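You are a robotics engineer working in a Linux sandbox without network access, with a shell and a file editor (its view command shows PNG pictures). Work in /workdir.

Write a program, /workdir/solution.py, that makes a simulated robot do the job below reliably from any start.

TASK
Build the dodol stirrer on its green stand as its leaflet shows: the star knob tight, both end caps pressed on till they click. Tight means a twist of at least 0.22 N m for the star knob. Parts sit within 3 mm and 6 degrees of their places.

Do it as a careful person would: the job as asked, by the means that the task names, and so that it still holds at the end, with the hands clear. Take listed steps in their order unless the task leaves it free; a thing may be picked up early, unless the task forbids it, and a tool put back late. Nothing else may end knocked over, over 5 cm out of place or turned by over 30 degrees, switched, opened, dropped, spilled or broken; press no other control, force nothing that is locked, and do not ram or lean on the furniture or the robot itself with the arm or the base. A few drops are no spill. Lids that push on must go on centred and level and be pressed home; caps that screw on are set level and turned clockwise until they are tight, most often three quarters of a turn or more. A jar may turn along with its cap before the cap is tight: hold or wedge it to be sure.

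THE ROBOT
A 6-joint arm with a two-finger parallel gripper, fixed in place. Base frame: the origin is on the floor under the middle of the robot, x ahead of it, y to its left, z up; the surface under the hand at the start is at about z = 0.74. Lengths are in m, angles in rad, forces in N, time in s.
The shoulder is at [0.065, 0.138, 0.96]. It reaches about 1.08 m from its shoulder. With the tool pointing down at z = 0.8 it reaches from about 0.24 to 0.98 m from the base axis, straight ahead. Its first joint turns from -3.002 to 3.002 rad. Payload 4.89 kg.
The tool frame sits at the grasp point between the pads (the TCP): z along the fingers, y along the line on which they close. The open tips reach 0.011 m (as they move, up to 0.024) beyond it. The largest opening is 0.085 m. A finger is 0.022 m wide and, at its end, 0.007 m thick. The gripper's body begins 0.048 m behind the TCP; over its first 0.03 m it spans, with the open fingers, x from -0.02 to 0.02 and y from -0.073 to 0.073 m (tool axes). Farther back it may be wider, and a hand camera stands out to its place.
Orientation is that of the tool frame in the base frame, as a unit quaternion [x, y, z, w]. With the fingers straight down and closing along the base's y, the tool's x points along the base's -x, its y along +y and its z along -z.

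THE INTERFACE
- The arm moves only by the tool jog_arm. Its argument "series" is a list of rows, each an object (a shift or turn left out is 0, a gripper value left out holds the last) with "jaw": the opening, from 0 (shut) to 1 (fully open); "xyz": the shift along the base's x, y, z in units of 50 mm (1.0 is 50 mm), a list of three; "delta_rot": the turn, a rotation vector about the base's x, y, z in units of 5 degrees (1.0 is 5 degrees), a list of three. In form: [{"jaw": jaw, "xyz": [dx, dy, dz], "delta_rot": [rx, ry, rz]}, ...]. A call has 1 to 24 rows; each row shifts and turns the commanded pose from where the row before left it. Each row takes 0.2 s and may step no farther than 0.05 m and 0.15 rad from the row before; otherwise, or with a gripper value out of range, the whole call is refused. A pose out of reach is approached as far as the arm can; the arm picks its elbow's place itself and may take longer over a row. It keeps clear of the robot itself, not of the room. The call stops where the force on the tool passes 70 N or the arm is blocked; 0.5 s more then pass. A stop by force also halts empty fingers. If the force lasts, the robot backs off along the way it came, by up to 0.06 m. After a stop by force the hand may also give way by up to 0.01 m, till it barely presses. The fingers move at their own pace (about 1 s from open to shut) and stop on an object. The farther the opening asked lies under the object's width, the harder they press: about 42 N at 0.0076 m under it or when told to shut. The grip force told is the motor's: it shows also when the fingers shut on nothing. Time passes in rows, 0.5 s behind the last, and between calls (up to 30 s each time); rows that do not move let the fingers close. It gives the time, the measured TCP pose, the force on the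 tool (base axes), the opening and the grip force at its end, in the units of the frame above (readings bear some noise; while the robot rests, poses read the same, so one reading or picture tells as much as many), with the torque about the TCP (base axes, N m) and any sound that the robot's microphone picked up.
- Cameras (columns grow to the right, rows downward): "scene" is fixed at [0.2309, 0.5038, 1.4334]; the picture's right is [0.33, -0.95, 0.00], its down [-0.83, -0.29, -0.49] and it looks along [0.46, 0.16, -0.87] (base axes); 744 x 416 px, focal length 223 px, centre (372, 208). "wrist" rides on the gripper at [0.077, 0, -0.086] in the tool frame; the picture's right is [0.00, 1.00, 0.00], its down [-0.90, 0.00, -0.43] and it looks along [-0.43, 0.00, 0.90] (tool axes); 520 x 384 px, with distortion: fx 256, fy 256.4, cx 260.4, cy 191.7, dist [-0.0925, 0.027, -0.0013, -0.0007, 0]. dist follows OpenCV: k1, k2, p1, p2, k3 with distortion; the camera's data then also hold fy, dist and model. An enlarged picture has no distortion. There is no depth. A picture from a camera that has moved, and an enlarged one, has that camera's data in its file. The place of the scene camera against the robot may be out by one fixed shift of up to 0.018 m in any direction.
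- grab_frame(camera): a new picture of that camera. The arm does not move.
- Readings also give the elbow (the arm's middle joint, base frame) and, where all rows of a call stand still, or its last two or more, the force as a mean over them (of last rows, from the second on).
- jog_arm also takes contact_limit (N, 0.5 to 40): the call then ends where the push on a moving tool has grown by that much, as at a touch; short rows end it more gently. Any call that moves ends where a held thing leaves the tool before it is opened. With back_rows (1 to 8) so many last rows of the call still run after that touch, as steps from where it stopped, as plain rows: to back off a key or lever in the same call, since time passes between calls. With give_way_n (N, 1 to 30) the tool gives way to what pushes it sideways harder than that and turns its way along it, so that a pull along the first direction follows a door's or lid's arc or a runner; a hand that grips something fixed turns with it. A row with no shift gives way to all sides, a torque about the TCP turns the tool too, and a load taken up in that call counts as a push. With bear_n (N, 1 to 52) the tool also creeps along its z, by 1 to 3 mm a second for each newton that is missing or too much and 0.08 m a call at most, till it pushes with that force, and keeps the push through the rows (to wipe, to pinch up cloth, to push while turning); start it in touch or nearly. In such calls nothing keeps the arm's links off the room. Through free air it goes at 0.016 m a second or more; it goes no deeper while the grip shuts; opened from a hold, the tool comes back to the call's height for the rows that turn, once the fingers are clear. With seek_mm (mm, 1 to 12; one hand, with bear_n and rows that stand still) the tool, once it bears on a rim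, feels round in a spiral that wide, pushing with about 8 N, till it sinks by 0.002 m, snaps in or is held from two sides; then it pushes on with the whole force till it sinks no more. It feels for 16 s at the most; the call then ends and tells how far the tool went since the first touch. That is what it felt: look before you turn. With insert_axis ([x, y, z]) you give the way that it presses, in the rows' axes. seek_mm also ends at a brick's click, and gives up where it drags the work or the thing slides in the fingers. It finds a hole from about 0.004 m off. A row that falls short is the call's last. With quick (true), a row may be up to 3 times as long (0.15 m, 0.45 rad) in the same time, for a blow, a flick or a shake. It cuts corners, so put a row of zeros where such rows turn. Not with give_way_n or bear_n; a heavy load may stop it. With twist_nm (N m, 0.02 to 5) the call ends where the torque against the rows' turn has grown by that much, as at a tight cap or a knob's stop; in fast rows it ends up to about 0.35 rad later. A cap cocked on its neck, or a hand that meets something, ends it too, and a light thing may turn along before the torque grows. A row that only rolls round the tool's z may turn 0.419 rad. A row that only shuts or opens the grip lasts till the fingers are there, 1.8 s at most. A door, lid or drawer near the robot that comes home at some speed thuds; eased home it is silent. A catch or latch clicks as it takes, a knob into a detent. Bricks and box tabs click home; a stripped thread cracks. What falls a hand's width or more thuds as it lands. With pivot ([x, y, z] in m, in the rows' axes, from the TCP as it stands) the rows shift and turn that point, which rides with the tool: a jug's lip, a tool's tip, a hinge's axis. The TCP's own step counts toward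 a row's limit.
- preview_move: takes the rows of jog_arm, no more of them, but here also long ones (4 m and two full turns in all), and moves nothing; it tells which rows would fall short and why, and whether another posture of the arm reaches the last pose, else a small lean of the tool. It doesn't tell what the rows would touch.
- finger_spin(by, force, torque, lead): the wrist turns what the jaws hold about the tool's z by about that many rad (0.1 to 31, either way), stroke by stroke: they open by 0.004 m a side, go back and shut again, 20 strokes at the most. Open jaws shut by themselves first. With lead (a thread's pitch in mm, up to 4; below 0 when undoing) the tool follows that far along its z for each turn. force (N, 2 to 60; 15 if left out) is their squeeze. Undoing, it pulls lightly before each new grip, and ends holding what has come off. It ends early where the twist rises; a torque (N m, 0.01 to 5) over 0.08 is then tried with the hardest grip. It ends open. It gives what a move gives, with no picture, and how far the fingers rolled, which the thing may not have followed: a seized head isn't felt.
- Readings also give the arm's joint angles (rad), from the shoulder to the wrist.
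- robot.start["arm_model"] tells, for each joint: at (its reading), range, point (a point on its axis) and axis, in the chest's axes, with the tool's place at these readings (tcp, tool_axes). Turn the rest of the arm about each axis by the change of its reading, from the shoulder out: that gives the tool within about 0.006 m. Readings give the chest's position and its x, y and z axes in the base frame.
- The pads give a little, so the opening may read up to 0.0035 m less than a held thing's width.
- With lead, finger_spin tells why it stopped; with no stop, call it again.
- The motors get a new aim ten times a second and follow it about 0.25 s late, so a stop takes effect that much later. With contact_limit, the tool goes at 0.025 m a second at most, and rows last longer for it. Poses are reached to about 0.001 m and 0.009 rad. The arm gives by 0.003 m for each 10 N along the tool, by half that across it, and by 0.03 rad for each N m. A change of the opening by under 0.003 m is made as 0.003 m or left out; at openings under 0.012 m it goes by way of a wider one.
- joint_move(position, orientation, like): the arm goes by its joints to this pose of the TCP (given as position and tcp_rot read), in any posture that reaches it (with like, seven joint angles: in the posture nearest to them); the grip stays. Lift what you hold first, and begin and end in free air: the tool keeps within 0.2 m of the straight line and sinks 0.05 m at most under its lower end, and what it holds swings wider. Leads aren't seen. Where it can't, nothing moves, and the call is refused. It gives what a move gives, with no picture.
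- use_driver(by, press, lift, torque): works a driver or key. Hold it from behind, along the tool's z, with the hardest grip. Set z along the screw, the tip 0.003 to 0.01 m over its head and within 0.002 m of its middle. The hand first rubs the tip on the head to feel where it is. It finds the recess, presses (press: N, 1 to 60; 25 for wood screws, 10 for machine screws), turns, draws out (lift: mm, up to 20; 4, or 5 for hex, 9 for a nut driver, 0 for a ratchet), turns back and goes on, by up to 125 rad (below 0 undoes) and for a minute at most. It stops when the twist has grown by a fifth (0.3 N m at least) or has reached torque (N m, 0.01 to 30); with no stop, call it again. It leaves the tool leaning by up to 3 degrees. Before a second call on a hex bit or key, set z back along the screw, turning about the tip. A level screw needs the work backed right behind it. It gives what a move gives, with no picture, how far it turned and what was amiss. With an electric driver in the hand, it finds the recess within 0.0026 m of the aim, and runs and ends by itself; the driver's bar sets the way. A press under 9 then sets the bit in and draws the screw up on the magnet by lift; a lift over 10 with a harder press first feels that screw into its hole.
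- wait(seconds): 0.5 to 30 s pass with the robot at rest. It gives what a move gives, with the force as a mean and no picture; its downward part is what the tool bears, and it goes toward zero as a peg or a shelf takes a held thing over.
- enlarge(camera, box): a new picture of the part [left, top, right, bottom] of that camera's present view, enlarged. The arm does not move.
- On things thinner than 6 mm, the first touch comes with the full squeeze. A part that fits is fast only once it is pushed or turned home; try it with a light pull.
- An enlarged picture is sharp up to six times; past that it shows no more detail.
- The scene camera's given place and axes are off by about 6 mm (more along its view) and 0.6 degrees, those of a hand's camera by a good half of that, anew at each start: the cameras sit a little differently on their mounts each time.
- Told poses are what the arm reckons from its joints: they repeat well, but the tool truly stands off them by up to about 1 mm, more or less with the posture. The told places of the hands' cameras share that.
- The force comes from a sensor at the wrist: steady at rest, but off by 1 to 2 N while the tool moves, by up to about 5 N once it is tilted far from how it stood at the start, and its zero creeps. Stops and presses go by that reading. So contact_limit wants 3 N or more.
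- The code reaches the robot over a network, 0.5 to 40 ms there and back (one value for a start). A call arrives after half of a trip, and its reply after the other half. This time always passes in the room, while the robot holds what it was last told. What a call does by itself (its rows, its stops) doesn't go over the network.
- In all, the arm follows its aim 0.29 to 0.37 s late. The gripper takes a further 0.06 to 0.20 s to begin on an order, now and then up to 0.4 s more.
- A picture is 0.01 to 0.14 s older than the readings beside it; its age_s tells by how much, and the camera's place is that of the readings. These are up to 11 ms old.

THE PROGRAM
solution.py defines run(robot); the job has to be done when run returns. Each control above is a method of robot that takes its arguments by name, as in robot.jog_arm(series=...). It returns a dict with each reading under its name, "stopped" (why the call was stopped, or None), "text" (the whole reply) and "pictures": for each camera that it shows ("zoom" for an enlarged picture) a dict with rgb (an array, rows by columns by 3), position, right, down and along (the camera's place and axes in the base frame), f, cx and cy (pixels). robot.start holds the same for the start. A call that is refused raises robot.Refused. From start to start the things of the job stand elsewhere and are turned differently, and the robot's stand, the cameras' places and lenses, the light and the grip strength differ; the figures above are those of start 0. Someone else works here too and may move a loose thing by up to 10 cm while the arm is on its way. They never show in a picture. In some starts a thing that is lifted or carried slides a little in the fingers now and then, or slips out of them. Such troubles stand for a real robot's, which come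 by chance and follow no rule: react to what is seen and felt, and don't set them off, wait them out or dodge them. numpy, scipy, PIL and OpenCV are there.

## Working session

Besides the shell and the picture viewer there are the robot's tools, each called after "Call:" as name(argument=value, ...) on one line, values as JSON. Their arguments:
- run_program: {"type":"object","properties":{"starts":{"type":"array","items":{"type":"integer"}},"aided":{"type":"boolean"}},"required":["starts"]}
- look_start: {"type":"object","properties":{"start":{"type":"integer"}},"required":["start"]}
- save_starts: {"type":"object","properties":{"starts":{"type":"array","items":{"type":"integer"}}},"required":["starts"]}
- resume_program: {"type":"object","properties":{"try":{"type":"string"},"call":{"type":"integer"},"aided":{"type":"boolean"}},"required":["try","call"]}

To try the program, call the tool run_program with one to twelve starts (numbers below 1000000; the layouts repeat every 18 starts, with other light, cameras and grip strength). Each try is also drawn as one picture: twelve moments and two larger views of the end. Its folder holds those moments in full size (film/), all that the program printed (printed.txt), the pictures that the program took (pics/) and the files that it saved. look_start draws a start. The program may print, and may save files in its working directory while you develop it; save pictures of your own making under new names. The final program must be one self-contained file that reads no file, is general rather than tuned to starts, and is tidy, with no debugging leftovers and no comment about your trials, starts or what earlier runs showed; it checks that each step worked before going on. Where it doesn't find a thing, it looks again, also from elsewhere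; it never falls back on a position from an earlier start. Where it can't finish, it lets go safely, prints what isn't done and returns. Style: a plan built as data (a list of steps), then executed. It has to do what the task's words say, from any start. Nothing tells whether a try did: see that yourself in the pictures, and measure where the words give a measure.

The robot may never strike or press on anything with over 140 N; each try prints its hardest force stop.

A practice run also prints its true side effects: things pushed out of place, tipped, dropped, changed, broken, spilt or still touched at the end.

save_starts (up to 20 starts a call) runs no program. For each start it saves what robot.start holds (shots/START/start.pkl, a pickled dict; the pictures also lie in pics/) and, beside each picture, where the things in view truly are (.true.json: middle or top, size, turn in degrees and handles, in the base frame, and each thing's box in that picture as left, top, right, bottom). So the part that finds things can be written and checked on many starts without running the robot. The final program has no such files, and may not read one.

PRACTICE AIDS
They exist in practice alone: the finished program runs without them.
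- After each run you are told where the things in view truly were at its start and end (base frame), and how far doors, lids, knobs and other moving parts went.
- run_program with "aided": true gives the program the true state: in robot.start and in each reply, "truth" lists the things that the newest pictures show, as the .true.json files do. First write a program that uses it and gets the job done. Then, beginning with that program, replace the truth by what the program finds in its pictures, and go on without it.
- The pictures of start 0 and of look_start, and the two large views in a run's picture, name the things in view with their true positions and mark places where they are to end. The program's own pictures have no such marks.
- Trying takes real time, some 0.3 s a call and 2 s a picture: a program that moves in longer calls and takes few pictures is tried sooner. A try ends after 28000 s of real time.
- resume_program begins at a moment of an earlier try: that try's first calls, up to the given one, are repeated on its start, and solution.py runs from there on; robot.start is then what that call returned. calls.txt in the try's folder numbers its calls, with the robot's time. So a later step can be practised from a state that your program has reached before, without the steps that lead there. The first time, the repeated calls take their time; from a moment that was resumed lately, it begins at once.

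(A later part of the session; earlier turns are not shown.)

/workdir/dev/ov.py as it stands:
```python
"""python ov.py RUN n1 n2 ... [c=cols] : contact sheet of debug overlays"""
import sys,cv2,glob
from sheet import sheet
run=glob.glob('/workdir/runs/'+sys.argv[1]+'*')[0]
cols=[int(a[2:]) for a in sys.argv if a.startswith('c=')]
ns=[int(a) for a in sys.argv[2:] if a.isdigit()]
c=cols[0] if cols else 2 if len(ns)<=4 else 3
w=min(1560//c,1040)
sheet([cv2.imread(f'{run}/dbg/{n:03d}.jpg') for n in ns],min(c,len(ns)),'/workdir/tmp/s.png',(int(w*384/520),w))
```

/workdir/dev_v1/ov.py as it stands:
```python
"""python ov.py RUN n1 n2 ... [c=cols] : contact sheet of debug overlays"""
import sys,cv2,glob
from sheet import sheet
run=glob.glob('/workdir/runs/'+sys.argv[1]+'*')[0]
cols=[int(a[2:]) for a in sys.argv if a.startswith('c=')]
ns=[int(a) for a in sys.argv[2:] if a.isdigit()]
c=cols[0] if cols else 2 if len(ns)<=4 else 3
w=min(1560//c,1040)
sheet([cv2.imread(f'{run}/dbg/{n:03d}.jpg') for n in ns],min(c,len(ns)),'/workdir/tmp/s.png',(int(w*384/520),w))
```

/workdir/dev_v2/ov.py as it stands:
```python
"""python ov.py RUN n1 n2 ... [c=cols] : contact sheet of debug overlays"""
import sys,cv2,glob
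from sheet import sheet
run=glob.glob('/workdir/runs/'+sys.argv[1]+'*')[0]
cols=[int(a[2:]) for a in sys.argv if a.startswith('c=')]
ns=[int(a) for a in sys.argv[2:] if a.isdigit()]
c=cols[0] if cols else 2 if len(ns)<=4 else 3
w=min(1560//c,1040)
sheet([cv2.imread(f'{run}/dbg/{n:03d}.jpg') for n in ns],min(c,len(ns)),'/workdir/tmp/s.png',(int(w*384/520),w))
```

```bash
cd /workdir/dev; cat p8_survey.py; cat lg.sh rp.sh; cat edit.py
```

```text
from p7_grips import *  # DEV


# ---------------------------------------------------------------- keeping track of the things

class Lost(Trouble):
    """A thing isn't where it was thought to be."""


INVENTORY = [(BOARD, 1), (PAN, 1), (ARM, 1), (LARGE, 1), (SMALL, 1), (BUSH, 1), (YELLOW, 1), (BLUE, 1), (KNOB, 1),
             (PADDLE, 3), (CRANK, 1), (SHAFT, 1)]
# Points of the table to look at, in the stand's frame, each with the direction to look from; a round for each attempt.
SURVEY = [[((0.28, -0.24), 90), ((0.3, 0.08), 90), ((-0.03, 0.02), 90), ((-0.15, -0.25), 90)],
          [((0.4, 0.15), 30), ((0.42, -0.2), 0), ((0.1, -0.1), 180), ((-0.32, 0.05), 130), ((-0.25, -0.3), 180)]]
NEARBY = np.array([0.1, 0.1, 0.15, 0.006, 0.006, 0.002])
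ON_SPOT = np.array([0.005] * 3 + [0.0005] * 3)


class Lookout:
    """Moves the hand's camera about and keeps the room's model true to what the cameras show."""

    def __init__(self, driver):
        self.driver = driver
        self.room = None

    def space(self, without=(), besides=()):
        return Space(self.room, [*self.room.but(*without), *besides], self.driver.arm, self.room.unseen_height)

    def find_stand(self):
        """Finds the stand in the scene camera's picture, swinging the arm out of the way if need be."""
        driver, nothing = self.driver, Room(None, [])
        for swing_by in (0, 0.5, -1.0):
            if swing_by:
                high = driver.arm.tool_pose(driver.joints + swing_by * np.eye(6)[0])
                driver.straight(moved(high, max(TABLE_Z + 0.38 - high[2, 3], 0) * EZ))
            view = driver.enlarge('scene', [0, 0, driver.scene.width, driver.scene.height])
            for score, T in find(STAND, [view], nothing, table_grid(shift(z=TABLE_Z), (-1.05, 1.05), (-1.05, 1.05))):
                return spin(heading(T), (*T[:2, 3], TABLE_Z)), view
        raise Trouble('the stand is not to be seen')

    def view_from(self, point, distance, azimuth, slant=0):
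        """Brings the camera to a pose near the one asked from which it sees a point; tells whether there is one."""
        space, arm = self.space(), self.driver.arm
        changes = itertools.product((1, 0.85, 1.2), (0, 12, 24, 36, -12), (0, 20, -20, 40, -40, 70, -70))
        for scale, pitch, turn in sorted(changes, key=lambda c: 100 * abs(1 - c[0]) + abs(c[1]) + 0.5 * abs(c[2])):
            T = viewpoint(point, scale * distance, heading(self.room.frame) + (azimuth + turn) * DEG, (slant + pitch) * DEG)
            q = arm.joints(T)
            if q is not None and min(space.arm_gap(q), space.hand_gap(T, self.driver.width, 15)) >= 12:
                if self.driver.travel(T, space):
                    return True
        return False

    def sweep_table(self, stops):
        """Wide pictures of the table from both cameras."""
        driver, frame, views = self.driver, self.room.frame, []
        lens = driver.eye('wrist')
        for point, azimuth in stops:
            if self.view_from(apply(frame, (*point, 0)), 0.52, azimuth):
                views.append(driver.panorama('wrist', np.array([0, 0, lens.width, 0.65 * lens.height]), 2.9))
        pixels = driver.scene.project(apply(frame, list(itertools.product((-0.3, 0.6), (-0.42, 0.28), (0, 0.1)))))
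        return views + [driver.panorama('scene', np.r_[pixels.min(0), pixels.max(0)], 3.0)]

    def first_look(self):
        """Finds the stand, the walls and all the parts, and learns how the cameras sit."""
        driver, cameras = self.driver, self.driver.cameras
        rough, first_view = self.find_stand()
        stand = Thing(STAND, rough)
        room = self.room = Room(stand, [stand])
        views = self.sweep_table(SURVEY[0])
        for camera in cameras.values():
            camera.table = table_tone([view for view in views if view.source is camera], room.frame)
        room.things.append(Thing(LEAFLET, find_leaflet(views, room.frame)))
        for azimuth in (180, 90, 0, -50):
            if self.view_from(apply(room.frame, 0.05 * EX), 0.38, azimuth):
                views.append(driver.close_up('wrist', apply(rough, STAND.shape.corners)))
        near = [view for view in views if view.source is cameras['wrist']]
        room.things = [stand]
        _, T = sighting(STAND, stand.middle, near, Room(None, []), 'upright', 0.04)
        stand.T = spin(heading(T), (*T[:2, 3], TABLE_Z))
        calibrate([stand], near, [cameras['wrist']], [6, 4, 3, 2, 1.5, 1, 0.7], room)
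        cameras['scene'].mount = inv(first_view.told) @ stand.T @ inv(rough) @ first_view.told
        calibrate([stand], views, list(cameras.values()), [4, 3, 2, 1], room)
        room.things.append(Thing(LEAFLET, find_leaflet(views, room.frame)))
        room.side = table_edge(views, room.frame, (0.42, 0.75), (-0.42, 0.3))
        room.back = table_edge(views, room.frame @ spin(np.pi / 2), (0.22, 0.5), (-0.5, -0.28))
        self.search(views, INVENTORY[:3], [])
        marks = [thing for thing in room.things if thing.kind is STAND or thing.level]
        calibrate(marks, views, list(cameras.values()), [3, 2, 1.5, 1, 0.7, 0.5], room)
        stand.views = near
        self.take_stock(views)

    def missing(self):
        return [(kind, count - len(self.room.all(kind))) for kind, count in INVENTORY if len(self.room.all(kind)) < count]

    def search(self, views, wanted, refuted):
        room = self.room
        region = table_grid(room.frame, (-0.6, room.side + 0.02), (-0.47, room.back))
        for kind, count in wanted:
            for score, T in find(kind, views, room, region, count, [thing.T for thing in refuted if thing.kind is kind]):
                thing = Thing(kind, T, views)
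                room.things.append(thing)
                self.settle(thing)
                note('found', kind.name, score, thing)  # LOG

    def doubtful(self):
        return [thing for thing in self.room.things if thing.loose and not thing.sure]

    def take_stock(self, views=()):
        """Makes sure of the loose things and finds the missing ones, from further viewpoints if need be."""
        room, refuted = self.room, []
        room.unseen_height = UNSEEN_HEIGHT
        views = list(views) or self.sweep_table(SURVEY[0])
        for thing in room.things:
            thing.sure = thing.sure and thing.loose and self.still_there(thing, views)
        for stops in [[], [], *SURVEY[1:], [], []]:
            if self.missing() and stops:
                views += self.sweep_table(stops)
            self.search(views, self.missing(), refuted)
            while self.doubtful():
                thing = min(self.doubtful(), key=lambda thing: np.linalg.norm(thing.middle - self.driver.tool[:3, 3]))
                if not self.confirm(thing, views):
                    room.things.remove(thing)
                    refuted.append(thing)
        for thing in sorted(refuted, key=lambda thing: -thing.score):
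            alone = all(np.linalg.norm(other.middle - thing.middle) > 8 * MM for other in room.all(thing.kind))
            if thing.score > 0.42 and alone and thing.kind in dict(self.missing()):
                room.things.append(thing)
        room.unseen_height = 0.0
        snapshot(self, views)  # LOG

    def still_there(self, thing, views):
        T, support = refine(thing.kind, thing.T, views, [2, 1, 0.8], NEARBY, self.room.faces_round(thing))
        return support > 0.45 and apart(thing.kind, T, thing.T) < 3 * MM

    def confirm(self, thing, views):
        """Takes a closer look at what seems to be a thing, from a second side if the first leaves doubt."""
        kind, room = thing.kind, self.room
        outwards = np.arctan2(*(thing.middle - self.driver.arm.base)[1::-1]) - heading(room.frame)
        close, thing.score = [], 0.45
        for turn in (90, 0, 180):
            if len(close) == 2 or not self.view_from(thing.middle, 0.32 + 0.4 * kind.shape.radius, outwards / DEG + turn):
                continue
            close.append(self.glance(apply(thing.T, kind.shape.corners), 15 * MM))
            others = room.faces_round(thing)
            T, support = refine(kind, thing.T, close, [3, 2, 1.2, 0.8], FREE, others)
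            score = credibility(kind, T, support, close, others)
            for which in ('resting', 'any') if kind is not PAN else ():
                if score < 0.65:
                    elsewhere = Room(room.stand, room.but(thing))
                    score, T = max((score, T), sighting(kind, thing.middle, close, elsewhere, which), key=lambda entry: entry[0])
            note('confirm', kind.name, score, support, view=close[-1], show=[(kind, T)])  # LOG
            thing.score = score - 0.08 * thing.mishaps
            if score > 0.42:
                thing.views = close + [view for view in views if refine(kind, T, [view], [1.5, 0.8], ON_SPOT, others, 120)[1] > 0.4]
                thing.T = refine(kind, T, thing.views, [1.5, 1, 0.6], FREE, others)[0]
                self.settle(thing)
                self.tell_arms_apart(thing)
            thing.sure = thing.score > (0.65 if len(close) == 1 else 0.55)
            if thing.sure or score < 0.2:
                break
        if close and thing.score > 0.42:
            self.tell_ends_apart(thing, close[-1])
            note('   now', thing, truth=thing)  # LOG
        views += close
        return thing.sure

    def tell_ends_apart(self, thing, view):
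        """Looks at one end of a cap and turns its frame over if need be: only its underside has a hole."""
        if thing.kind not in (YELLOW, BLUE):
            return
        T, others = thing.T, self.room.faces_round(thing)
        along = (np.arctan2(T[1, 2], T[0, 2]) - heading(self.room.frame)) / DEG
        for azimuth in (None, along, along + 180):
            if azimuth is not None:
                if not self.view_from(thing.middle, 0.32, azimuth, 24):
                    continue
                view = self.glance(apply(T, thing.kind.shape.corners))
            facing = T[:3, 2] @ unit(view.camera[:3, 3] - thing.middle)
            ends = [T, turned(T, np.pi * T[:3, 0], thing.middle)]
            hole_shown, top_shown = ends if facing < 0 else ends[::-1]
            if abs(facing) > 0.4 and len(outline(CAP_HOLE.shape, hole_shown, view, others)[0]) > 0.6 * len(outline(CAP_HOLE.shape, hole_shown, view)[0]):
                support = refine(CAP_HOLE, hole_shown, [view], [1, 0.6, 0.4], 2 * ON_SPOT, others)[1]
                note('hole', support, facing, view=view, show=[(CAP_HOLE, hole_shown)])  # LOG
                thing.views = thing.views + [view]
                thing.T = refine(thing.kind, hole_shown if support > 0.32 else top_shown, thing.views, [1.5, 1, 0.6], FREE, others)[0]
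                self.settle(thing)
                return

    def tell_arms_apart(self, thing):
        """Turns the shaft's frame to the one arm of the three that is in line with its square."""
        if thing.kind is SHAFT:
            view = self.glance(apply(thing.T, SQUARE.shape.corners))
            poses = [thing.T @ spin(k * 120 * DEG) for k in range(3)]
            fits = [refine(SQUARE, T, [view], [1.5, 0.8, 0.4, 0.25], np.array([0.02] * 3 + [0.002] * 3)) for T in poses]
            k = int(np.argmax([support for _, support in fits]))
            note('square', [support for _, support in fits], view=view, show=[(SQUARE, fits[k][0])])  # LOG
            thing.T = poses[k]

    def settle(self, thing):
        """Where a thing is about to lie flat on what is under it, or stands in a holder, makes its pose exactly that."""
        kind, room = thing.kind, self.room
        down = -thing.T[2, :3]
        turns = [spin(a)[:3, :3] for a in np.arange(0, 2 * np.pi, 2 * np.pi / (kind.fold or 360))]
        flat = max((turn @ -R[2] for R in rests(kind) for turn in turns), key=lambda way: way @ down)
        off = np.arccos(np.clip(flat @ down, -1, 1))
        T = turned(thing.T, swing(thing.T[:3, :3] @ flat, -EZ), thing.middle)
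        points = apply(T, kind.shape.corners)
        feet = points[points[:, 2] < points[:, 2].min() + 0.6 * MM]
        ground = Space(room, room.but(thing)).ground(feet + 0.08 * (feet.mean(0) - feet))
        level = min(TABLE_Z + np.array([0, 8, 10, 15]) * MM, key=lambda z: abs(z - np.median(ground)))
        even = np.abs(ground - level).max() < 0.7 * MM
        slack = max(2.5 * MM / kind.shape.radius, 2 * DEG) if even else 0.5 * MM / kind.shape.radius
        thing.level = kind is BOARD or off < slack and abs(feet[0, 2] - level) < (7 if even else 1.5) * MM
        T[2, 3] += (TABLE_Z if kind is BOARD else level) - points[:, 2].min()
        if kind is PADDLE and tilt(thing.T) < 30 * DEG:
            thing.level = False
            for holder in [holder for holder in room.holders() if apart(kind, thing.T, holder) < 10 * MM]:
                T, thing.level = nearest_twin(kind, holder, thing.T), True
        if thing.level:
            thing.T = refine(kind, T, thing.views[-3:] if thing.sure else thing.views, [2, 1, 0.6], ON_LEVEL, room.faces_round(thing))[0]

    def glance(self, points, margin=8 * MM):
        return self.driver.close_up('wrist', (np.asarray(points)[:, None] + margin * sphere(8)).reshape(-1, 3))

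    def observe(self, thing):
        """Takes a picture of a loose thing from where the hand is, and fits its pose anew."""
        kind, others = thing.kind, self.room.faces_round(thing)
        view = self.glance(apply(thing.T, kind.shape.corners))
        T, support = refine(kind, thing.T, [view], [4, 2.5, 1.5, 0.9, 0.6], NEARBY, others)
        score = credibility(kind, T, support, [view], others)
        note('observe', kind.name, support, score, apart(kind, T, thing.T) / MM, view=view, show=[(kind, T)])  # LOG
        if score < 0.36:
            thing.sure = False
            raise Lost(f'the {kind.name} is not where it was seen')
        thing.views = (thing.views if apart(kind, T, thing.T) < 4 * MM else []) + [view]
        thing.T = refine(kind, T, thing.views, [1.2, 0.8, 0.5], FREE, others)[0]
        self.settle(thing)
        note('   now', thing, truth=thing)  # LOG
#!/bin/bash
# lg.sh RUN FROM TO [pattern] : log lines between two sim times
awk -v a=$2 -v b=$3 '$1>=a && $1<=b' /workdir/runs/$1*/log.txt | grep -E "${4:-.}" | sed -E 's/stopped in row [0-9]*: //; s/; the commanded pose.*got//; s/ M \[[^]]*\]//; s/-0\.0 /0 /g; s/ 0\.0 / 0 /g; s/  +/ /g' | cut -c1-170
#!/bin/bash
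# rp.sh RUN pattern : calls with replies, shortened
grep -A1 -E "$2" /workdir/runs/$1*/replies.txt | grep -v '^--' | sed -E 's/\| (joint angles|elbow|chest position|tcp_rot|mean force): \[[^]]*\] //g; s/\| chest axes: \[\[[^|]*\]\]//; s/\| joints allow[^|]*//; s/wrist_force/F/; s/position/p/; s/grip_//g'
def sub(f,a,b):
    s=open(f).read(); assert s.count(a)==1,(f,s.count(a),a); open(f,'w').write(s.replace(a,b))
def cut(f,a,b,new):
    """replaces from the start of a up to the start of b"""
    s=open(f).read(); assert s.count(a)==1,(f,s.count(a),a); i=s.index(a); j=s.index(b,i+1) if b else len(s); open(f,'w').write(s[:i]+new+s[j:])
```

Call:
run_program(starts=[18,19,30,32,34,35], aided=true)

```text
start 18: the program ran to its end; ended at 843 s after 843 calls; force stops 0; side effects: none; picture: runs/013_start18/film.png
truly, at the start (base frame, m): stirrer pan middle [0.135, 0.727, 0.776], turned 58.0 degrees; paddle shaft middle [0.76, 0.54, 0.813], turned -129.0 degrees; stirrer paddle middle [0.446, 0.652, 0.756], turned 52.0 degrees; stirrer paddle middle [0.391, 0.59, 0.756], turned 56.0 degrees; stirrer paddle middle [0.667, 0.166, 0.751], turned -84.0 degrees; gear arm middle [0.269, 0.336, 0.786], turned -128.0 degrees; brass bush middle [0.539, 0.434, 0.753], turned -137.0 degrees; large gear middle [0.434, 0.274, 0.756], turned 146.0 degrees; small gear middle [0.566, 0.56, 0.779], turned 169.0 degrees; crank middle [0.64, 0.358, 0.772], turned -110.0 degrees; star knob middle [0.471, 0.515, 0.763], turned -138.0 degrees; yellow end cap middle [0.817, 0.269, 0.748], turned 113.0 degrees; blue end cap middle [0.498, 0.395, 0.748], turned 77.0 degrees; stirrer parts board middle [0.651, 0.354, 0.769], turned -45.0 degrees
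truly, at the end (base frame, m): stirrer pan middle [0.422, 0.612, 0.786], turned -43.0 degrees; paddle shaft middle [0.811, 0.587, 0.805], turned -122.0 degrees; stirrer paddle middle [0.087, 0.536, 0.746], turned 90.0 degrees; stirrer paddle middle [0.626, 0.45, 0.782], turned 135.0 degrees; stirrer paddle middle [0.667, 0.166, 0.751], turned -84.0 degrees; gear arm middle [0.269, 0.336, 0.786], turned -128.0 degrees; brass bush middle [0.539, 0.434, 0.753], turned -137.0 degrees; large gear middle [0.434, 0.274, 0.756], turned 146.0 degrees; small gear middle [0.566, 0.56, 0.779], turned 169.0 degrees; crank middle [0.64, 0.358, 0.772], turned -110.0 degrees; star knob middle [0.197, 0.514, 0.753], turned -150.0 degrees; yellow end cap middle [0.817, 0.269, 0.748], turned 113.0 degrees; blue end cap middle [0.498, 0.395, 0.748], turned 77.0 degrees; stirrer leaflet middle [0.554, 0.788, 0.873], turned -46.0 degrees; stirrer parts board middle [0.65, 0.353, 0.769], turned -45.0 degrees
Stopped: no way to take the paddle shaft. Not done: paddle shaft, paddle, paddle, paddle, gear arm, star knob, brass bush, large gear, small gear, crank, yellow end cap, blue end cap
sim 842 s, real 1226 s, cpu 174 s, 508 MB, troubles 11

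start 19: the program ran to its end; ended at 433 s after 480 calls; force stops 0; side effects: none; picture: runs/013_start19/film.png
truly, at the start (base frame, m): stirrer pan middle [0.01, 0.856, 0.776], turned -121.0 degrees; paddle shaft middle [0.711, 0.447, 0.821], turned -137.0 degrees; stirrer paddle middle [0.573, 0.459, 0.754], turned 36.0 degrees; stirrer paddle middle [0.326, 0.538, 0.753], turned 78.0 degrees; stirrer paddle middle [0.668, 0.605, 0.752], turned 41.0 degrees; gear arm middle [0.165, 0.489, 0.786], turned 139.0 degrees; brass bush middle [0.535, 0.398, 0.759], turned 80.0 degrees; large gear middle [0.315, 0.327, 0.751], turned 64.0 degrees; small gear middle [0.456, 0.319, 0.777], turned -28.0 degrees; crank middle [0.475, 0.519, 0.764], turned -138.0 degrees; star knob middle [0.444, 0.198, 0.753], turned -8.0 degrees; yellow end cap middle [0.567, 0.188, 0.748], turned -145.0 degrees; blue end cap middle [0.673, 0.279, 0.748], turned -9.0 degrees
truly, at the end (base frame, m): stirrer pan middle [0.351, 0.682, 0.786], turned 139.0 degrees; paddle shaft middle [0.711, 0.447, 0.821], turned -137.0 degrees; stirrer paddle middle [0.573, 0.459, 0.754], turned 36.0 degrees; stirrer paddle middle [0.326, 0.538, 0.753], turned 78.0 degrees; stirrer paddle middle [0.668, 0.605, 0.752], turned 41.0 degrees; gear arm middle [0.165, 0.489, 0.786], turned 139.0 degrees; brass bush middle [0.535, 0.398, 0.759], turned 80.0 degrees; crank middle [0.475, 0.519, 0.764], turned -138.0 degrees; star knob middle [0.444, 0.198, 0.753], turned -8.0 degrees; yellow end cap middle [0.567, 0.188, 0.748], turned -145.0 degrees; blue end cap middle [0.673, 0.279, 0.748], turned -9.0 degrees; stirrer leaflet middle [0.436, 0.928, 0.873], turned -46.0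 degrees; stirrer parts board middle [0.58, 0.424, 0.769], turned -45.0 degrees
Stopped: the pan has moved. Not done: pan, paddle shaft, paddle, paddle, paddle, gear arm, star knob, brass bush, large gear, small gear, crank, yellow end cap, blue end cap
sim 433 s, real 615 s, cpu 62 s, 520 MB, troubles 6

start 30: the program ran to its end; ended at 1107 s after 782 calls; force stops 0; side effects: none; picture: runs/013_start30/film.png
truly, at the start (base frame, m): stirrer pan middle [0.195, 0.808, 0.776], turned 140.0 degrees; paddle shaft middle [0.821, 0.406, 0.821], turned 128.0 degrees; stirrer paddle middle [0.795, 0.505, 0.746], turned -134.0 degrees; stirrer paddle middle [0.438, 0.537, 0.756], turned 96.0 degrees; stirrer paddle middle [0.497, 0.583, 0.756], turned 107.0 degrees; gear arm middle [0.323, 0.43, 0.786], turned 131.0 degrees; brass bush middle [0.766, 0.137, 0.751], turned 139.0 degrees; large gear middle [0.531, 0.186, 0.756], turned 18.0 degrees; small gear middle [0.494, 0.043, 0.769], turned -160.0 degrees; crank middle [0.75, 0.256, 0.772], turned -165.0 degrees; star knob middle [0.425, 0.316, 0.753], turned -151.0 degrees; yellow end cap middle [0.659, 0.497, 0.749], turned 46.0 degrees; blue end cap middle [0.52, 0.48, 0.758], turned 3.0 degrees
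truly, at the end (base frame, m): stirrer pan middle [0.457, 0.576, 0.786], turned 134.0 degrees; paddle shaft middle [0.467, 0.565, 0.828], turned -48.0 degrees; stirrer paddle middle [0.41, 0.566, 0.789], turned -168.0 degrees; stirrer paddle middle [0.488, 0.54, 0.789], turned 131.0 degrees; stirrer paddle middle [0.472, 0.621, 0.789], turned -108.0 degrees; gear arm middle [0.512, 0.52, 0.891], turned -45.0 degrees; large gear middle [0.457, 0.576, 0.881], turned -46.0 degrees; small gear middle [0.499, 0.532, 0.899], turned -120.0 degrees; crank middle [0.486, 0.509, 0.937], turned -120.0 degrees; star knob middle [0.556, 0.476, 0.872], turned -141.0 degrees; yellow end cap middle [0.212, 0.501, 0.748], turned -76.0 degrees; blue end cap middle [0.033, 0.635, 0.748], turned 123.0 degrees
Stopped: no way to take the yellow end cap. Not done: yellow end cap, blue end cap
sim 1107 s, real 1732 s, cpu 100 s, 422 MB, troubles 8

start 32: the program ran to its end; ended at 1008 s after 724 calls; force stops 0; side effects: none; picture: runs/013_start32/film.png
truly, at the start (base frame, m): stirrer pan middle [0.182, 0.707, 0.776], turned -36.0 degrees; paddle shaft middle [0.856, 0.448, 0.821], turned -139.0 degrees; stirrer paddle middle [0.595, 0.631, 0.756], turned -58.0 degrees; stirrer paddle middle [0.658, 0.288, 0.754], turned -15.0 degrees; stirrer paddle middle [0.449, 0.597, 0.756], turned 90.0 degrees; gear arm middle [0.367, 0.417, 0.786], turned -57.0 degrees; brass bush middle [0.513, 0.157, 0.751], turned 160.0 degrees; large gear middle [0.601, 0.37, 0.759], turned -47.0 degrees; small gear middle [0.534, 0.071, 0.769], turned 7.0 degrees; crank middle [0.467, 0.241, 0.764], turned 121.0 degrees; star knob middle [0.507, 0.659, 0.763], turned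 -107.0 degrees; yellow end cap middle [0.516, 0.433, 0.748], turned -165.0 degrees; blue end cap middle [0.524, 0.532, 0.758], turned -76.0 degrees
truly, at the end (base frame, m): stirrer pan middle [0.457, 0.647, 0.786], turned -46.0 degrees; paddle shaft middle [0.467, 0.636, 0.828], turned -45.0 degrees; stirrer paddle middle [0.41, 0.635, 0.789], turned -166.0 degrees; stirrer paddle middle [0.47, 0.694, 0.789], turned -105.0 degrees; stirrer paddle middle [0.491, 0.612, 0.789], turned 135.0 degrees; gear arm middle [0.512, 0.591, 0.891], turned -45.0 degrees; brass bush middle [0.566, 0.14, 0.751], turned 11.0 degrees; large gear middle [0.601, 0.37, 0.759], turned -47.0 degrees; small gear middle [0.534, 0.071, 0.769], turned 7.0 degrees; crank middle [0.467, 0.241, 0.764], turned 121.0 degrees; star knob middle [0.556, 0.547, 0.872], turned -148.0 degrees; yellow end cap middle [0.516, 0.433, 0.748], turned -165.0 degrees; blue end cap middle [0.614, 0.143, 0.748], turned -94.0 degrees
Stopped: no way to take the brass bush. Not done: brass bush, large gear, small gear, crank, yellow end cap, blue end cap
sim 1007 s, real 1408 s, cpu 119 s, 510 MB, troubles 8

start 34: the program ran to its end; ended at 1107 s after 735 calls; force stops 0; side effects: none; picture: runs/013_start34/film.png
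truly, at the start (base frame, m): stirrer pan middle [0.221, 0.861, 0.776], turned 37.0 degrees; paddle shaft middle [0.792, 0.488, 0.821], turned -45.0 degrees; stirrer paddle middle [0.819, 0.637, 0.746], turned -165.0 degrees; stirrer paddle middle [0.491, 0.709, 0.756], turned 170.0 degrees; stirrer paddle middle [0.649, 0.678, 0.754], turned 43.0 degrees; gear arm middle [0.317, 0.515, 0.786], turned -94.0 degrees; brass bush middle [0.591, 0.327, 0.759], turned -147.0 degrees; large gear middle [0.519, 0.403, 0.759], turned 38.0 degrees; small gear middle [0.689, 0.209, 0.769], turned -48.0 degrees; crank middle [0.502, 0.57, 0.774], turned 64.0 degrees; star knob middle [0.433, 0.613, 0.763], turned 77.0 degrees; yellow end cap middle [0.559, 0.666, 0.758], turned -13.0 degrees; blue end cap middle [0.769, 0.313, 0.748], turned 70.0 degrees
truly, at the end (base frame, m): stirrer pan middle [0.456, 0.717, 0.786], turned -46.0 degrees; paddle shaft middle [0.467, 0.707, 0.828], turned -44.0 degrees; stirrer paddle middle [0.41, 0.705, 0.789], turned -164.0 degrees; stirrer paddle middle [0.468, 0.764, 0.789], turned -104.0 degrees; gear arm middle [0.512, 0.663, 0.891], turned -45.0 degrees; large gear middle [0.456, 0.718, 0.881], turned 136.0 degrees; small gear middle [0.499, 0.676, 0.899], turned -30.0 degrees; crank middle [0.486, 0.653, 0.938], turned -120.0 degrees; star knob middle [0.556, 0.617, 0.872], turned 29.0 degrees; yellow end cap middle [0.456, 0.718, 0.9], turned -165.0 degrees; blue end cap middle [0.499, 0.675, 0.936], turned 144.0 degrees; stirrer leaflet middle [0.611, 0.894, 0.873], turned -45.0 degrees; stirrer parts board middle [0.686, 0.46, 0.769], turned -45.0 degrees
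sim 1107 s, real 1445 s, cpu 89 s, 429 MB, troubles 3

start 35: the program ran to its end; ended at 941 s after 584 calls; force stops 0; side effects: none; picture: runs/013_start35/film.png
truly, at the start (base frame, m): stirrer pan middle [0.164, 0.736, 0.776], turned 164.0 degrees; paddle shaft middle [0.926, 0.485, 0.813], turned -85.0 degrees; stirrer paddle middle [0.612, 0.36, 0.754], turned 33.0 degrees; stirrer paddle middle [0.785, 0.294, 0.752], turned 103.0 degrees; stirrer paddle middle [0.615, 0.514, 0.755], turned 129.0 degrees; gear arm middle [0.335, 0.464, 0.786], turned -133.0 degrees; brass bush middle [0.678, 0.435, 0.759], turned -140.0 degrees; large gear middle [0.476, 0.221, 0.751], turned -38.0 degrees; small gear middle [0.523, 0.704, 0.779], turned -108.0 degrees; crank middle [0.397, 0.427, 0.764], turned 41.0 degrees; star knob middle [0.8, 0.664, 0.753], turned 88.0 degrees; yellow end cap middle [0.47, 0.472, 0.748], turned 108.0 degrees; blue end cap middle [0.538, 0.339, 0.749], turned -47.0 degrees
truly, at the end (base frame, m): stirrer pan middle [0.491, 0.682, 0.786], turned 138.0 degrees; paddle shaft middle [0.502, 0.672, 0.828], turned -46.0 degrees; stirrer paddle middle [0.505, 0.728, 0.789], turned -106.0 degrees; stirrer paddle middle [0.445, 0.67, 0.789], turned -166.0 degrees; gear arm middle [0.548, 0.627, 0.891], turned -45.0 degrees; large gear middle [0.492, 0.682, 0.881], turned 45.0 degrees; small gear middle [0.535, 0.64, 0.899], turned -120.0 degrees; crank middle [0.521, 0.617, 0.938], turned -120.0 degrees; star knob middle [0.592, 0.582, 0.872], turned 39.0 degrees; yellow end cap middle [0.492, 0.682, 0.901], turned 100.0 degrees; blue end cap middle [0.535, 0.64, 0.936], turned 70.0 degrees; stirrer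 leaflet middle [0.629, 0.857, 0.873], turned -45.0 degrees; stirrer parts board middle [0.722, 0.425, 0.769], turned -45.0 degrees
sim 941 s, real 1348 s, cpu 81 s, 411 MB, troubles 0
```

```bash
cd /workdir/dev; for s in 18 19 30 32 34 35; do echo == $s; grep -E "TROUBLE|SOUND" ../runs/013_start$s/log.txt | cut -c1-150; done; ./lg.sh 013_start19 60 200
```

```text
== 18
 105 TROUBLE pan a part slipped in the fingers
 245 TROUBLE pan no steady view of the pan
 387 TROUBLE pan the pan does not get to its place
 438 TROUBLE pan the pan has moved
 587 TROUBLE pan the pan does not get to its place
 650 TROUBLE paddle shaft a part slipped in the fingers
 681 TROUBLE paddle shaft no way to take the paddle shaft
 717 TROUBLE paddle shaft no way to take the paddle shaft
 750 TROUBLE paddle shaft no way to take the paddle shaft
 785 TROUBLE paddle shaft no way to take the paddle shaft
 823 TROUBLE paddle shaft no way to take the paddle shaft
== 19
 136 TROUBLE pan the pan has moved
 189 TROUBLE pan no steady view of the pan
 219 TROUBLE pan the pan has moved
 262 TROUBLE pan the pan has moved
 394 TROUBLE pan the pan has moved
 430 TROUBLE pan the pan has moved
== 30
 365 TROUBLE paddle a part slipped in the fingers
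 767 TROUBLE small gear the small gear is not where it was seen
 996 TROUBLE yellow end cap the yellow end cap does not go into its place
1025 TROUBLE yellow end cap no way to take the yellow end cap
1044 TROUBLE yellow end cap no way to take the yellow end cap
1064 TROUBLE yellow end cap no way to take the yellow end cap
1082 TROUBLE yellow end cap no way to take the yellow end cap
1100 TROUBLE yellow end cap no way to take the yellow end cap
== 32
 117 TROUBLE pan the blue end cap is not where it was seen
 143 TROUBLE pan the blue end cap is not where it was seen
 873 SOUND thud
 873 TROUBLE brass bush a part slipped in the fingers
 900 TROUBLE brass bush no way to take the brass bush
 923 TROUBLE brass bush no way to take the brass bush
 946 TROUBLE brass bush no way to take the brass bush
 971 TROUBLE brass bush no way to take the brass bush
 995 TROUBLE brass bush no way to take the brass bush
== 34
 131 TROUBLE pan a part slipped in the fingers
 240 TROUBLE pan no steady view of the pan
 932 SOUND thud
 932 TROUBLE small gear a part slipped in the fingers
1058 SOUND snap
1100 SOUND snap
== 35
 879 SOUND snap
 935 SOUND snap
 65 confirm paddle 0.77 0.81 #1
 65 now <57.9 -134.4 7.7 h134.8 t81.3> ERR 1 0 -1 y-1 t0
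 67 confirm gear arm 0.87 0.89 #2
 67 now <84.8 -262.6 0 h-176.4 t0.0> level ERR 1 -0 0 y-0 t0
 69 confirm large gear 0.63 0.73 #3
 73 confirm large gear 0.62 0.73 #4
 73 now <226.8 -276.5 0 h108.6 t0.0> level ERR 1 -1 0 y-0 t0
 76 confirm small gear 0.69 0.74 #5
 76 now <332.2 -181.7 8.0 h107.7 t0.0> level ERR 2 -0 -0 y1 t0
 78 confirm brass bush 0.78 0.92 #6
 78 now <332.3 -69.8 8.0 h37.9 t0.0> level ERR 2 -0 1 y0 t0
 79 confirm paddle 0.79 0.79 #7
 79 now <285.1 4.7 10.4 h-98.5 t83.6> level ERR 2 -0 -0 y0 t1
 81 confirm paddle shaft 0.73 0.7 #8
 81 square [0.32 0.58 0.31] #9
 81 now <422.4 104.1 8.0 h-91.9 t0.0> level ERR 2 -0 0 y0 t0
 82 confirm paddle 0.7 0.7 #10
 82 now <247.7 171.2 8.4 h74.5 t83.6> ERR 1 -0 -0 y1 t1
 84 confirm crank 0.88 0.87 #11
 84 now <205.5 -1.7 0 h-93.5 t0.0> level ERR 1 -1 0 y-1 t0
 87 confirm blue end cap 0.88 0.92 #12
 87 hole 0.01 1 #13
 87 now <514.0 -56.6 0 h43.5 t0.0> level ERR 2 -0 -0 y0 t0
 88 confirm yellow end cap 0.88 0.94 #14
 88 hole 0.011 1 #15
 88 now <503.3 -196.4 0 h48.6 t0.0> level ERR 2 -1 -0 y0 t0
 90 confirm star knob 0.57 0.75 #16
 93 confirm star knob 0.66 0.79 #17
 93 now <408.8 -276.9 0 h67.1 t0.0> level ERR 1 -1 1 y-30 t0
 99 confirm pan 0.68 0.74 #18
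 99 now <-363.2 -117.2 0 h104.8 t0.0> level ERR 1 0 -0 y1 t0
 99 stock 19 missing [] mount [-0.32 0.12 -0.25] [-0.45 -4.7 6.0] walls 577.5 350.5
 99 pick pan 0.34 w 10.0 slant 0 to <0 0 10.0 h0.0 t0.0> True
 103 observe pan 0.75 0.68 1.5 #20
 103 now <-363.4 -117.6 0 h104.5 t0.0> level ERR 1 0 -0 y0 t0
 104 observe pan 0.73 0.58 2.4 #21
 104 now <-363.6 -117.5 0 h104.5 t0.0> level ERR 1 0 -0 y0 t0
 107 down False [0.062 -0.37 -0.8]
 109 shut 9.9 26.7 F [0.3 -0.2 0.2] w 9.9
 110 hold pan 0.64 (-0.2 -0.2 -0.1 | 0 0 0.0) or 0.81 (-0.1 -0.1 -0.8 | 0.1 -0.3 5.0) 9.9 ERR 1 -1 -0 y1 t0 #22
 114 hold pan 0.76 (-0.2 -0.2 0 | 0 0.2 0.0) or 0.86 (-0.6 -0.1 0.1 | 0.1 0.8 5.0) 9.7 ERR 1 -1 1 y-8 t-1 #23
 114 parent stand 0 (0.0 0 0.0 | 0 0 0.0) #24
 117 hold pan 0.84 (0.1 -0.1 0 | 0 0 0.0) or 0.84 (0.1 -0.2 0.3 | -0.1 0 -5.0) 9.7 ERR -0 -1 0 y-13 t0 #25
 117 parent stand 0 (0.0 0 0.0 | 0 0 0.0) #26
 120 lower True [-0.054 0.39 4.3] F [-0.2 -0.3 -5.4] w 9.7
 125 work 6 None [0.11 0.34 0.49] F [0.0 -0.3 0.1] w 9.7
 131 verify pan 0.79 (0.0 -0.2 -0.7 | 0.1 -0.2 -12.7) ERR 0 -1 -1 y-26 t0 #27
 131 pick pan 0.25 w 10.0 slant 0 to <0 0 10.0 h0.0 t0.0> True
 133 observe pan 0.67 0.57 2.6 #28
 133 now <-0.3 0.3 10.0 h-13.9 t0.0> level ERR 0 -0 -0 y-27 t0
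 133 pick pan 0.22 w 10.0 slant 0 to <0 0 10.0 h0.0 t0.0> True
 135 observe pan 0.73 0.62 1.9 #29
 135 now <-0.3 0.3 10.0 h-13.8 t0.0> level ERR 0 -0 -0 y-27 t0
 136 observe pan 0.78 0.61 4.3 #30
 136 now <-0.2 0.4 10.0 h-10.9 t0.0> level ERR 0 -0 -0 y-24 t0
 136 TROUBLE pan the pan has moved
 150 stock 31 missing [] mount [-0.32 0.12 -0.25] [-0.45 -4.7 6.0] walls 577.5 350.5
 150 pick pan 0.22 w 10.0 slant 0 to <0 0 10.0 h0.0 t0.0> True
 154 observe pan 0.74 0.63 1.8 #32
 154 now <0 0.3 10.0 h-11.4 t0.0> level ERR 0 -0 0 y-24 t0
 156 observe pan 0.74 0.56 1.5 #33
 156 now <-0.1 0.3 10.0 h-11.4 t0.0> level ERR 0 -0 0 y-24 t0
 158 down False [1.0 0.29 0.6]
 159 shut 9.9 26.8 F [-0.6 0.2 0.5] w 9.9
 161 hold pan 0.79 (0.1 -0.3 0 | 0.1 -0.1 -0.0) or 0.8 (0 -0.2 -0.5 | 0.2 0 -0.1) 9.9 ERR 0 0 0 y-25 t0 #34
 162 hold pan 0.87 (0 -0.1 0 | 0 0 -0.0) or 0.86 (-0.1 0 -0.5 | 0 0.1 -5.0) 9.9 ERR 0 -1 -0 y-25 t-1 #35
 162 parent stand 0 (0.0 0 0.0 | 0 0 0.0) #36
 165 hold pan 0.86 (0.0 0 0 | 0 0 -0.0) or 0.85 (0.0 0 -0.4 | 0 -0.1 -5.0) 9.9 ERR -0 -0 1 y-25 t0 #37
 165 parent stand 0 (0.0 0 0.0 | 0 0 0.0) #38
 169 lower True [0.77 0.12 5.4] F [-1.6 1.1 -5.3] w 9.9
 173 work 6 None [0.31 -0.083 -0.3] F [-0.1 0.4 0.2] w 9.9
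 181 verify pan 0.77 (0 -0.4 -0.5 | 0 -0.2 -7.1) ERR 0 -1 -1 y-32 t0 #39
 181 pick pan 0.24 w 10.0 slant 0 to <0 0 10.0 h0.0 t0.0> True
 185 observe pan 0.64 0.6 7.2 #40
 185 now <1.1 0.3 10.0 h-4.4 t0.0> level ERR 1 -0 -0 y-29 t0
 185 pick pan 0.22 w 10.0 slant 0 to <0 0 10.0 h0.0 t0.0> True
 188 observe pan 0.78 0.67 5.0 #41
 188 now <0.1 -0.6 10.0 h-3.1 t0.0> level ERR 0 -1 -0 y-28 t0
 188 pick pan 0.22 w 10.0 slant 0 to <0 0 10.0 h0.0 t0.0> True
 189 observe pan 0.77 0.66 5.4 #42
 189 now <-0.1 -0.5 10.0 h-1.1 t0.0> level ERR 0 -1 -0 y-26 t0
 189 TROUBLE pan no steady view of the pan
```

View /workdir/runs/013_start35/film.png

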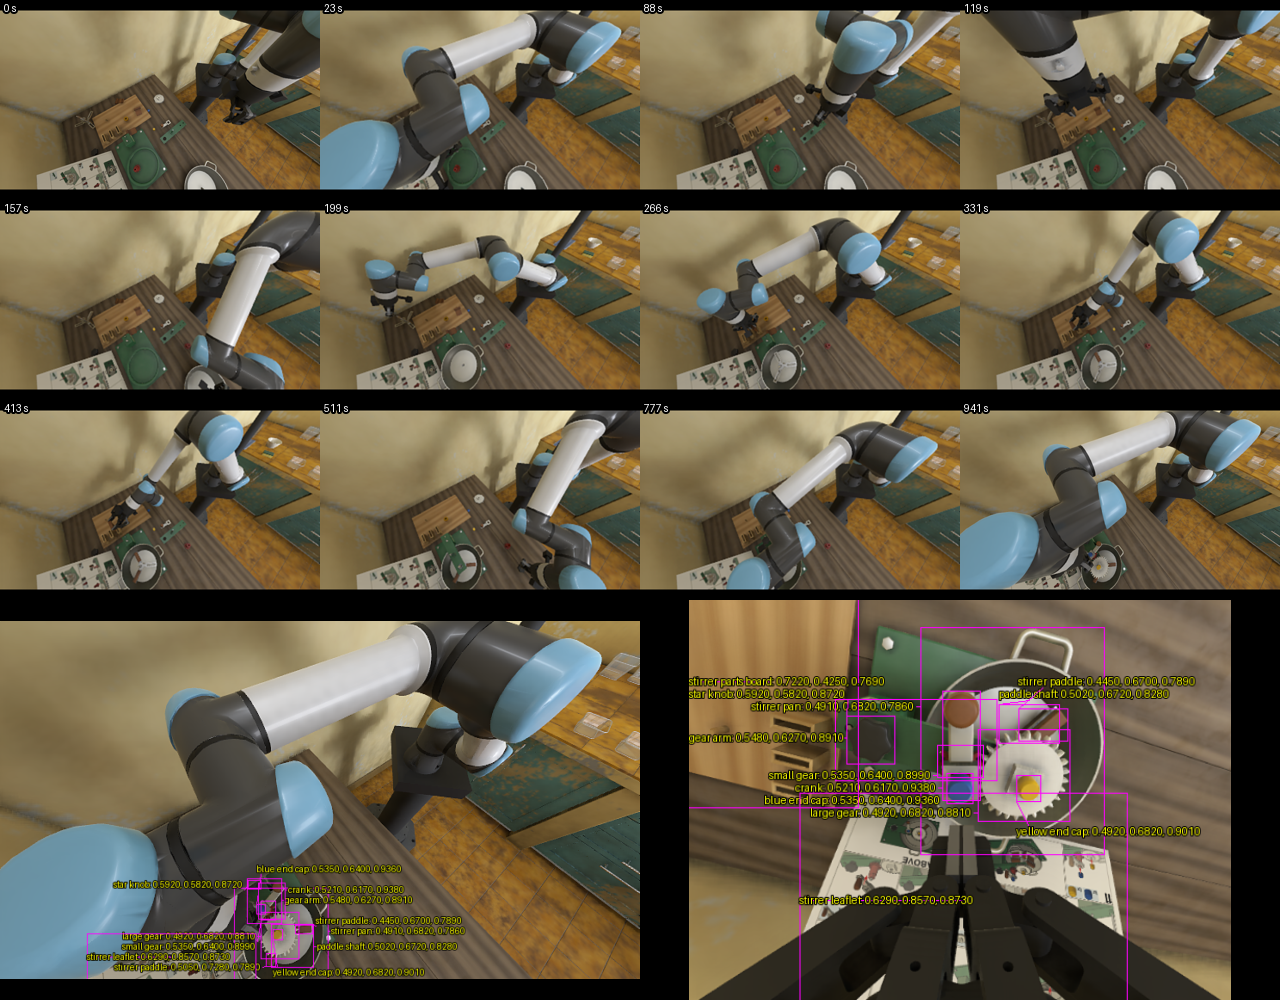

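```bash
cd /workdir/dev; python ov.py 013_start19 21 22 23 25 27 28; cat p3_fit.py
```

```text
from p1_geometry import *  # DEV


# ---------------------------------------------------------------- pictures and edge fitting

class Camera:
    """What is learnt about one of the robot's cameras: the correction of its told place and its tone for the table."""

    def __init__(self, trust=1.0):
        self.mount = np.eye(4)
        self.table = np.log(np.array([130, 113, 99], np.float32))
        self.trust = trust


class Eye:
    """A pinhole view. `hidden` holds the faces of the robot's own parts before it."""

    def __init__(self, told, f, width, height, centre=None, source=Camera()):
        self.told, self.source, self.f, self.width, self.height = told, source, f, width, height
        self.centre = np.array([width / 2, height / 2] if centre is None else centre) - 0.5
        self.hidden = np.zeros((0, 3, 3))

    @property
    def camera(self):
        return self.told @ self.source.mount

    def pixels(self, seen):
        """Pixels of points given in the camera's frame."""
        return self.f * seen[..., :2] / np.maximum(seen[..., 2:], 1e-3) + self.centre

    def project(self, points):
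        return self.pixels(apply(inv(self.camera), points))

    def inside(self, pixels, margin=2):
        return ((pixels > margin) & (pixels < [self.width - 1 - margin, self.height - 1 - margin])).all(-1)

    def on_plane(self, pixels, z):
        """Where the pixels' rays meet a level plane."""
        flat = (np.asarray(pixels, float) - self.centre) / self.f
        rays = np.concatenate([flat, np.ones_like(flat[..., :1])], -1) @ self.camera[:3, :3].T
        return self.camera[:3, 3] + rays * ((z - self.camera[2, 3]) / rays[..., 2:])

    def takes_in(self, point, radius):
        seen = apply(inv(self.camera), point)
        return seen[2] > 0.02 and self.inside(self.pixels(seen), -1.5 * radius * self.f / seen[2])

    def scale(self, point):
        """Pixels to a metre at a point."""
        return self.f / max(apply(inv(self.camera), point)[2], 0.02)


class View(Eye):
    """An undistorted picture with its camera."""

    def __init__(self, picture, source):
        self.rgb = np.ascontiguousarray(picture['rgb'])
        axes = np.array([picture['right'], picture['down'], picture['along']]).T
        told = pose(Rotation.from_matrix(axes).as_matrix(), picture['position'])
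        super().__init__(told, picture['f'], *self.rgb.shape[1::-1], (picture['cx'], picture['cy']), source)
        self.tone = cv2.GaussianBlur(np.log(self.rgb.astype(np.float32) + 20), (0, 0), 0.8)

    def sample(self, image, points):
        """The values of an image of this view at points of the room, and which of them lie in the picture."""
        seen = apply(inv(self.camera), points)
        pixels = np.clip(self.pixels(seen), -9, 9999).astype(np.float32)
        return cv2.remap(image, pixels[..., 0], pixels[..., 1], cv2.INTER_LINEAR), self.inside(pixels) & (seen[..., 2] > 0.02)

    def shadow(self, faces):
        """A mask of the pixels that faces, given in the camera's frame, cover."""
        mask = np.zeros((self.height, self.width), np.uint8)
        for corners in self.pixels(faces[(faces[:, :, 2] > 0.01).all(1)]).round().astype(np.int32):
            cv2.fillConvexPoly(mask, corners, 1)
        return mask


def covered(points, faces, slack=0.8 * MM):
    """Which points lie behind one of the faces; both in the camera's frame."""
    if not len(faces) or not len(points):
        return np.zeros(len(points), bool)
    faces = faces[(faces[:, :, 2] > 0.005).all(1)]
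    flat, spot = faces[:, :, :2] / faces[:, :, 2:], points[:, :2] / points[:, 2:]
    faces = faces[((flat.max(1) > spot.min(0)) & (flat.min(1) < spot.max(0))).all(1)]
    a, b, c = faces[:, 0], faces[:, 1], faces[:, 2]
    sides = np.stack([np.cross(b, c), np.cross(c, a), np.cross(a, b)])
    volume = np.einsum('ij,ij->i', a, sides[0])
    front = volume < -1e-13
    sides = (sides[:, front] / volume[front, None]).astype(np.float32)
    near = (points * (1 - slack / np.linalg.norm(points, axis=1, keepdims=True))).astype(np.float32)
    u, v, w = (near @ side.T for side in sides)
    return ((u >= 0) & (v >= 0) & (w >= 0) & (u + v + w > 1)).any(1)


def outline(shape, T, view, others=None, count=320):
    """Points on the edges of a shape that a view shows: (edge numbers, points in the shape's frame)."""
    seen = inv(view.camera) @ T
    eye = inv(seen)[:3, 3]
    edges = shape.edges
    ray = eye - edges[:, 0]
    first, second = (np.einsum('ij,ij->i', ray, edges[:, k]) > 0 for k in (2, 3))
    chosen = np.flatnonzero((first != second) | (shape.creased & first))
    ends = view.pixels(apply(seen, edges[chosen, :2]))
    length = np.minimum(np.linalg.norm(ends[:, 1] - ends[:, 0], axis=1), 2000)
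    total = np.r_[0, np.cumsum(length)]
    step = max(total[-1] / count, 2.5)
    marks = np.arange(step / 2, total[-1], step)
    k = np.searchsorted(total, marks) - 1
    number, part = chosen[k], ((marks - total[k]) / length[k])[:, None]
    points = edges[number, 0] * (1 - part) + edges[number, 1] * part
    there = apply(seen, points)
    keep = view.inside(view.pixels(there)) & (there[:, 2] > 0.02)
    number, points, there = number[keep], points[keep], there[keep]
    faces = [apply(seen, shape.faces), view.hidden]
    if others is not None:
        faces.append(apply(inv(view.camera), others))
    keep = ~covered(there, np.concatenate(faces))
    return number[keep], points[keep]


class Match:
    """The edges in a picture that lie near a shape's outline, and how a motion would shift that outline."""

    def __init__(self, shape, T, view, visible, reach):
        self.number, self.local = visible
        self.trust = view.source.trust
        seen = inv(view.camera) @ T
        self.points = apply(T, self.local)
        self.seen = apply(seen, self.local)
        way = unit(shape.edges[self.number, 1] - shape.edges[self.number, 0]) @ seen[:3, :3].T
        self.pixels = view.pixels(self.seen)
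        along = unit(view.pixels(self.seen + 1e-4 * way) - self.pixels)
        self.normal = np.c_[-along[:, 1], along[:, 0]]
        depth = self.seen[:, 2:]
        self.slope = np.c_[self.normal, -(self.normal * self.seen[:, :2]).sum(1, keepdims=True) / depth] * view.f / depth
        self.world_slope = self.slope @ view.camera[:3, :3].T
        self.offsets, self.strength = self._search(view, along, reach)

    def _search(self, view, along, reach, keep=5):
        steps = np.arange(-reach - 2, reach + 3, dtype=np.float32)
        lines = []
        for side in (-1.5, 0, 1.5):
            at = (self.pixels + side * along)[:, None] + steps[:, None] * self.normal[:, None]
            at = at.astype(np.float32)
            lines.append(cv2.remap(view.tone, at[..., 0], at[..., 1], cv2.INTER_LINEAR, borderMode=cv2.BORDER_REPLICATE))
        mean = sum(lines) / 3
        across = contrast((mean[:, 2:] - mean[:, :-2]) / 2)
        edge = np.maximum(across - contrast((lines[2] - lines[0])[:, 1:-1] / 3), 0)
        left, mid, right = across[:, :-2], across[:, 1:-1], across[:, 2:]
        peak = np.where((mid > left) & (mid >= right), edge[:, 1:-1], 0)
        exact = steps[2:-2] + 0.5 * (left - right) / np.minimum(left - 2 * mid + right, -1e-9)
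        best = np.argsort(-peak / (1 + np.abs(steps[2:-2]) / reach), axis=1)[:, :keep]
        peak = np.take_along_axis(peak, best, 1)
        return np.where(peak > 0, np.take_along_axis(exact, best, 1), 99), peak ** 2 / (peak ** 2 + 0.025 ** 2)

    def pull(self, shifted, spread):
        """For each point: how far its edge is off, and the weight of that."""
        off = self.offsets - shifted[:, None]
        weight = self.strength * np.exp(-0.5 * (off / spread) ** 2)
        total = weight.sum(1)
        return (weight * off).sum(1) / (total + 1e-9), total / (total + 0.15)

    def support(self, shifted, spread):
        return (self.strength * np.exp(-0.5 * ((self.offsets - shifted[:, None]) / spread) ** 2)).max(1)

    def by_body(self, about):
        """Pixel shift for a turn about a point and a shift of the shape, in base axes."""
        return np.c_[np.cross(self.points - about, self.world_slope), self.world_slope]

    def by_mount(self):
        """Pixel shift for a turn and a shift of the camera, in its own axes."""
        return -np.c_[np.cross(self.seen, self.slope), self.slope]


def contrast(step):
    """The size of a step in log colour; a change of hue counts more than one of brightness."""
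    grey = step.mean(-1, keepdims=True)
    return np.sqrt(grey[..., 0] ** 2 + 3 * ((step - grey) ** 2).mean(-1))
```

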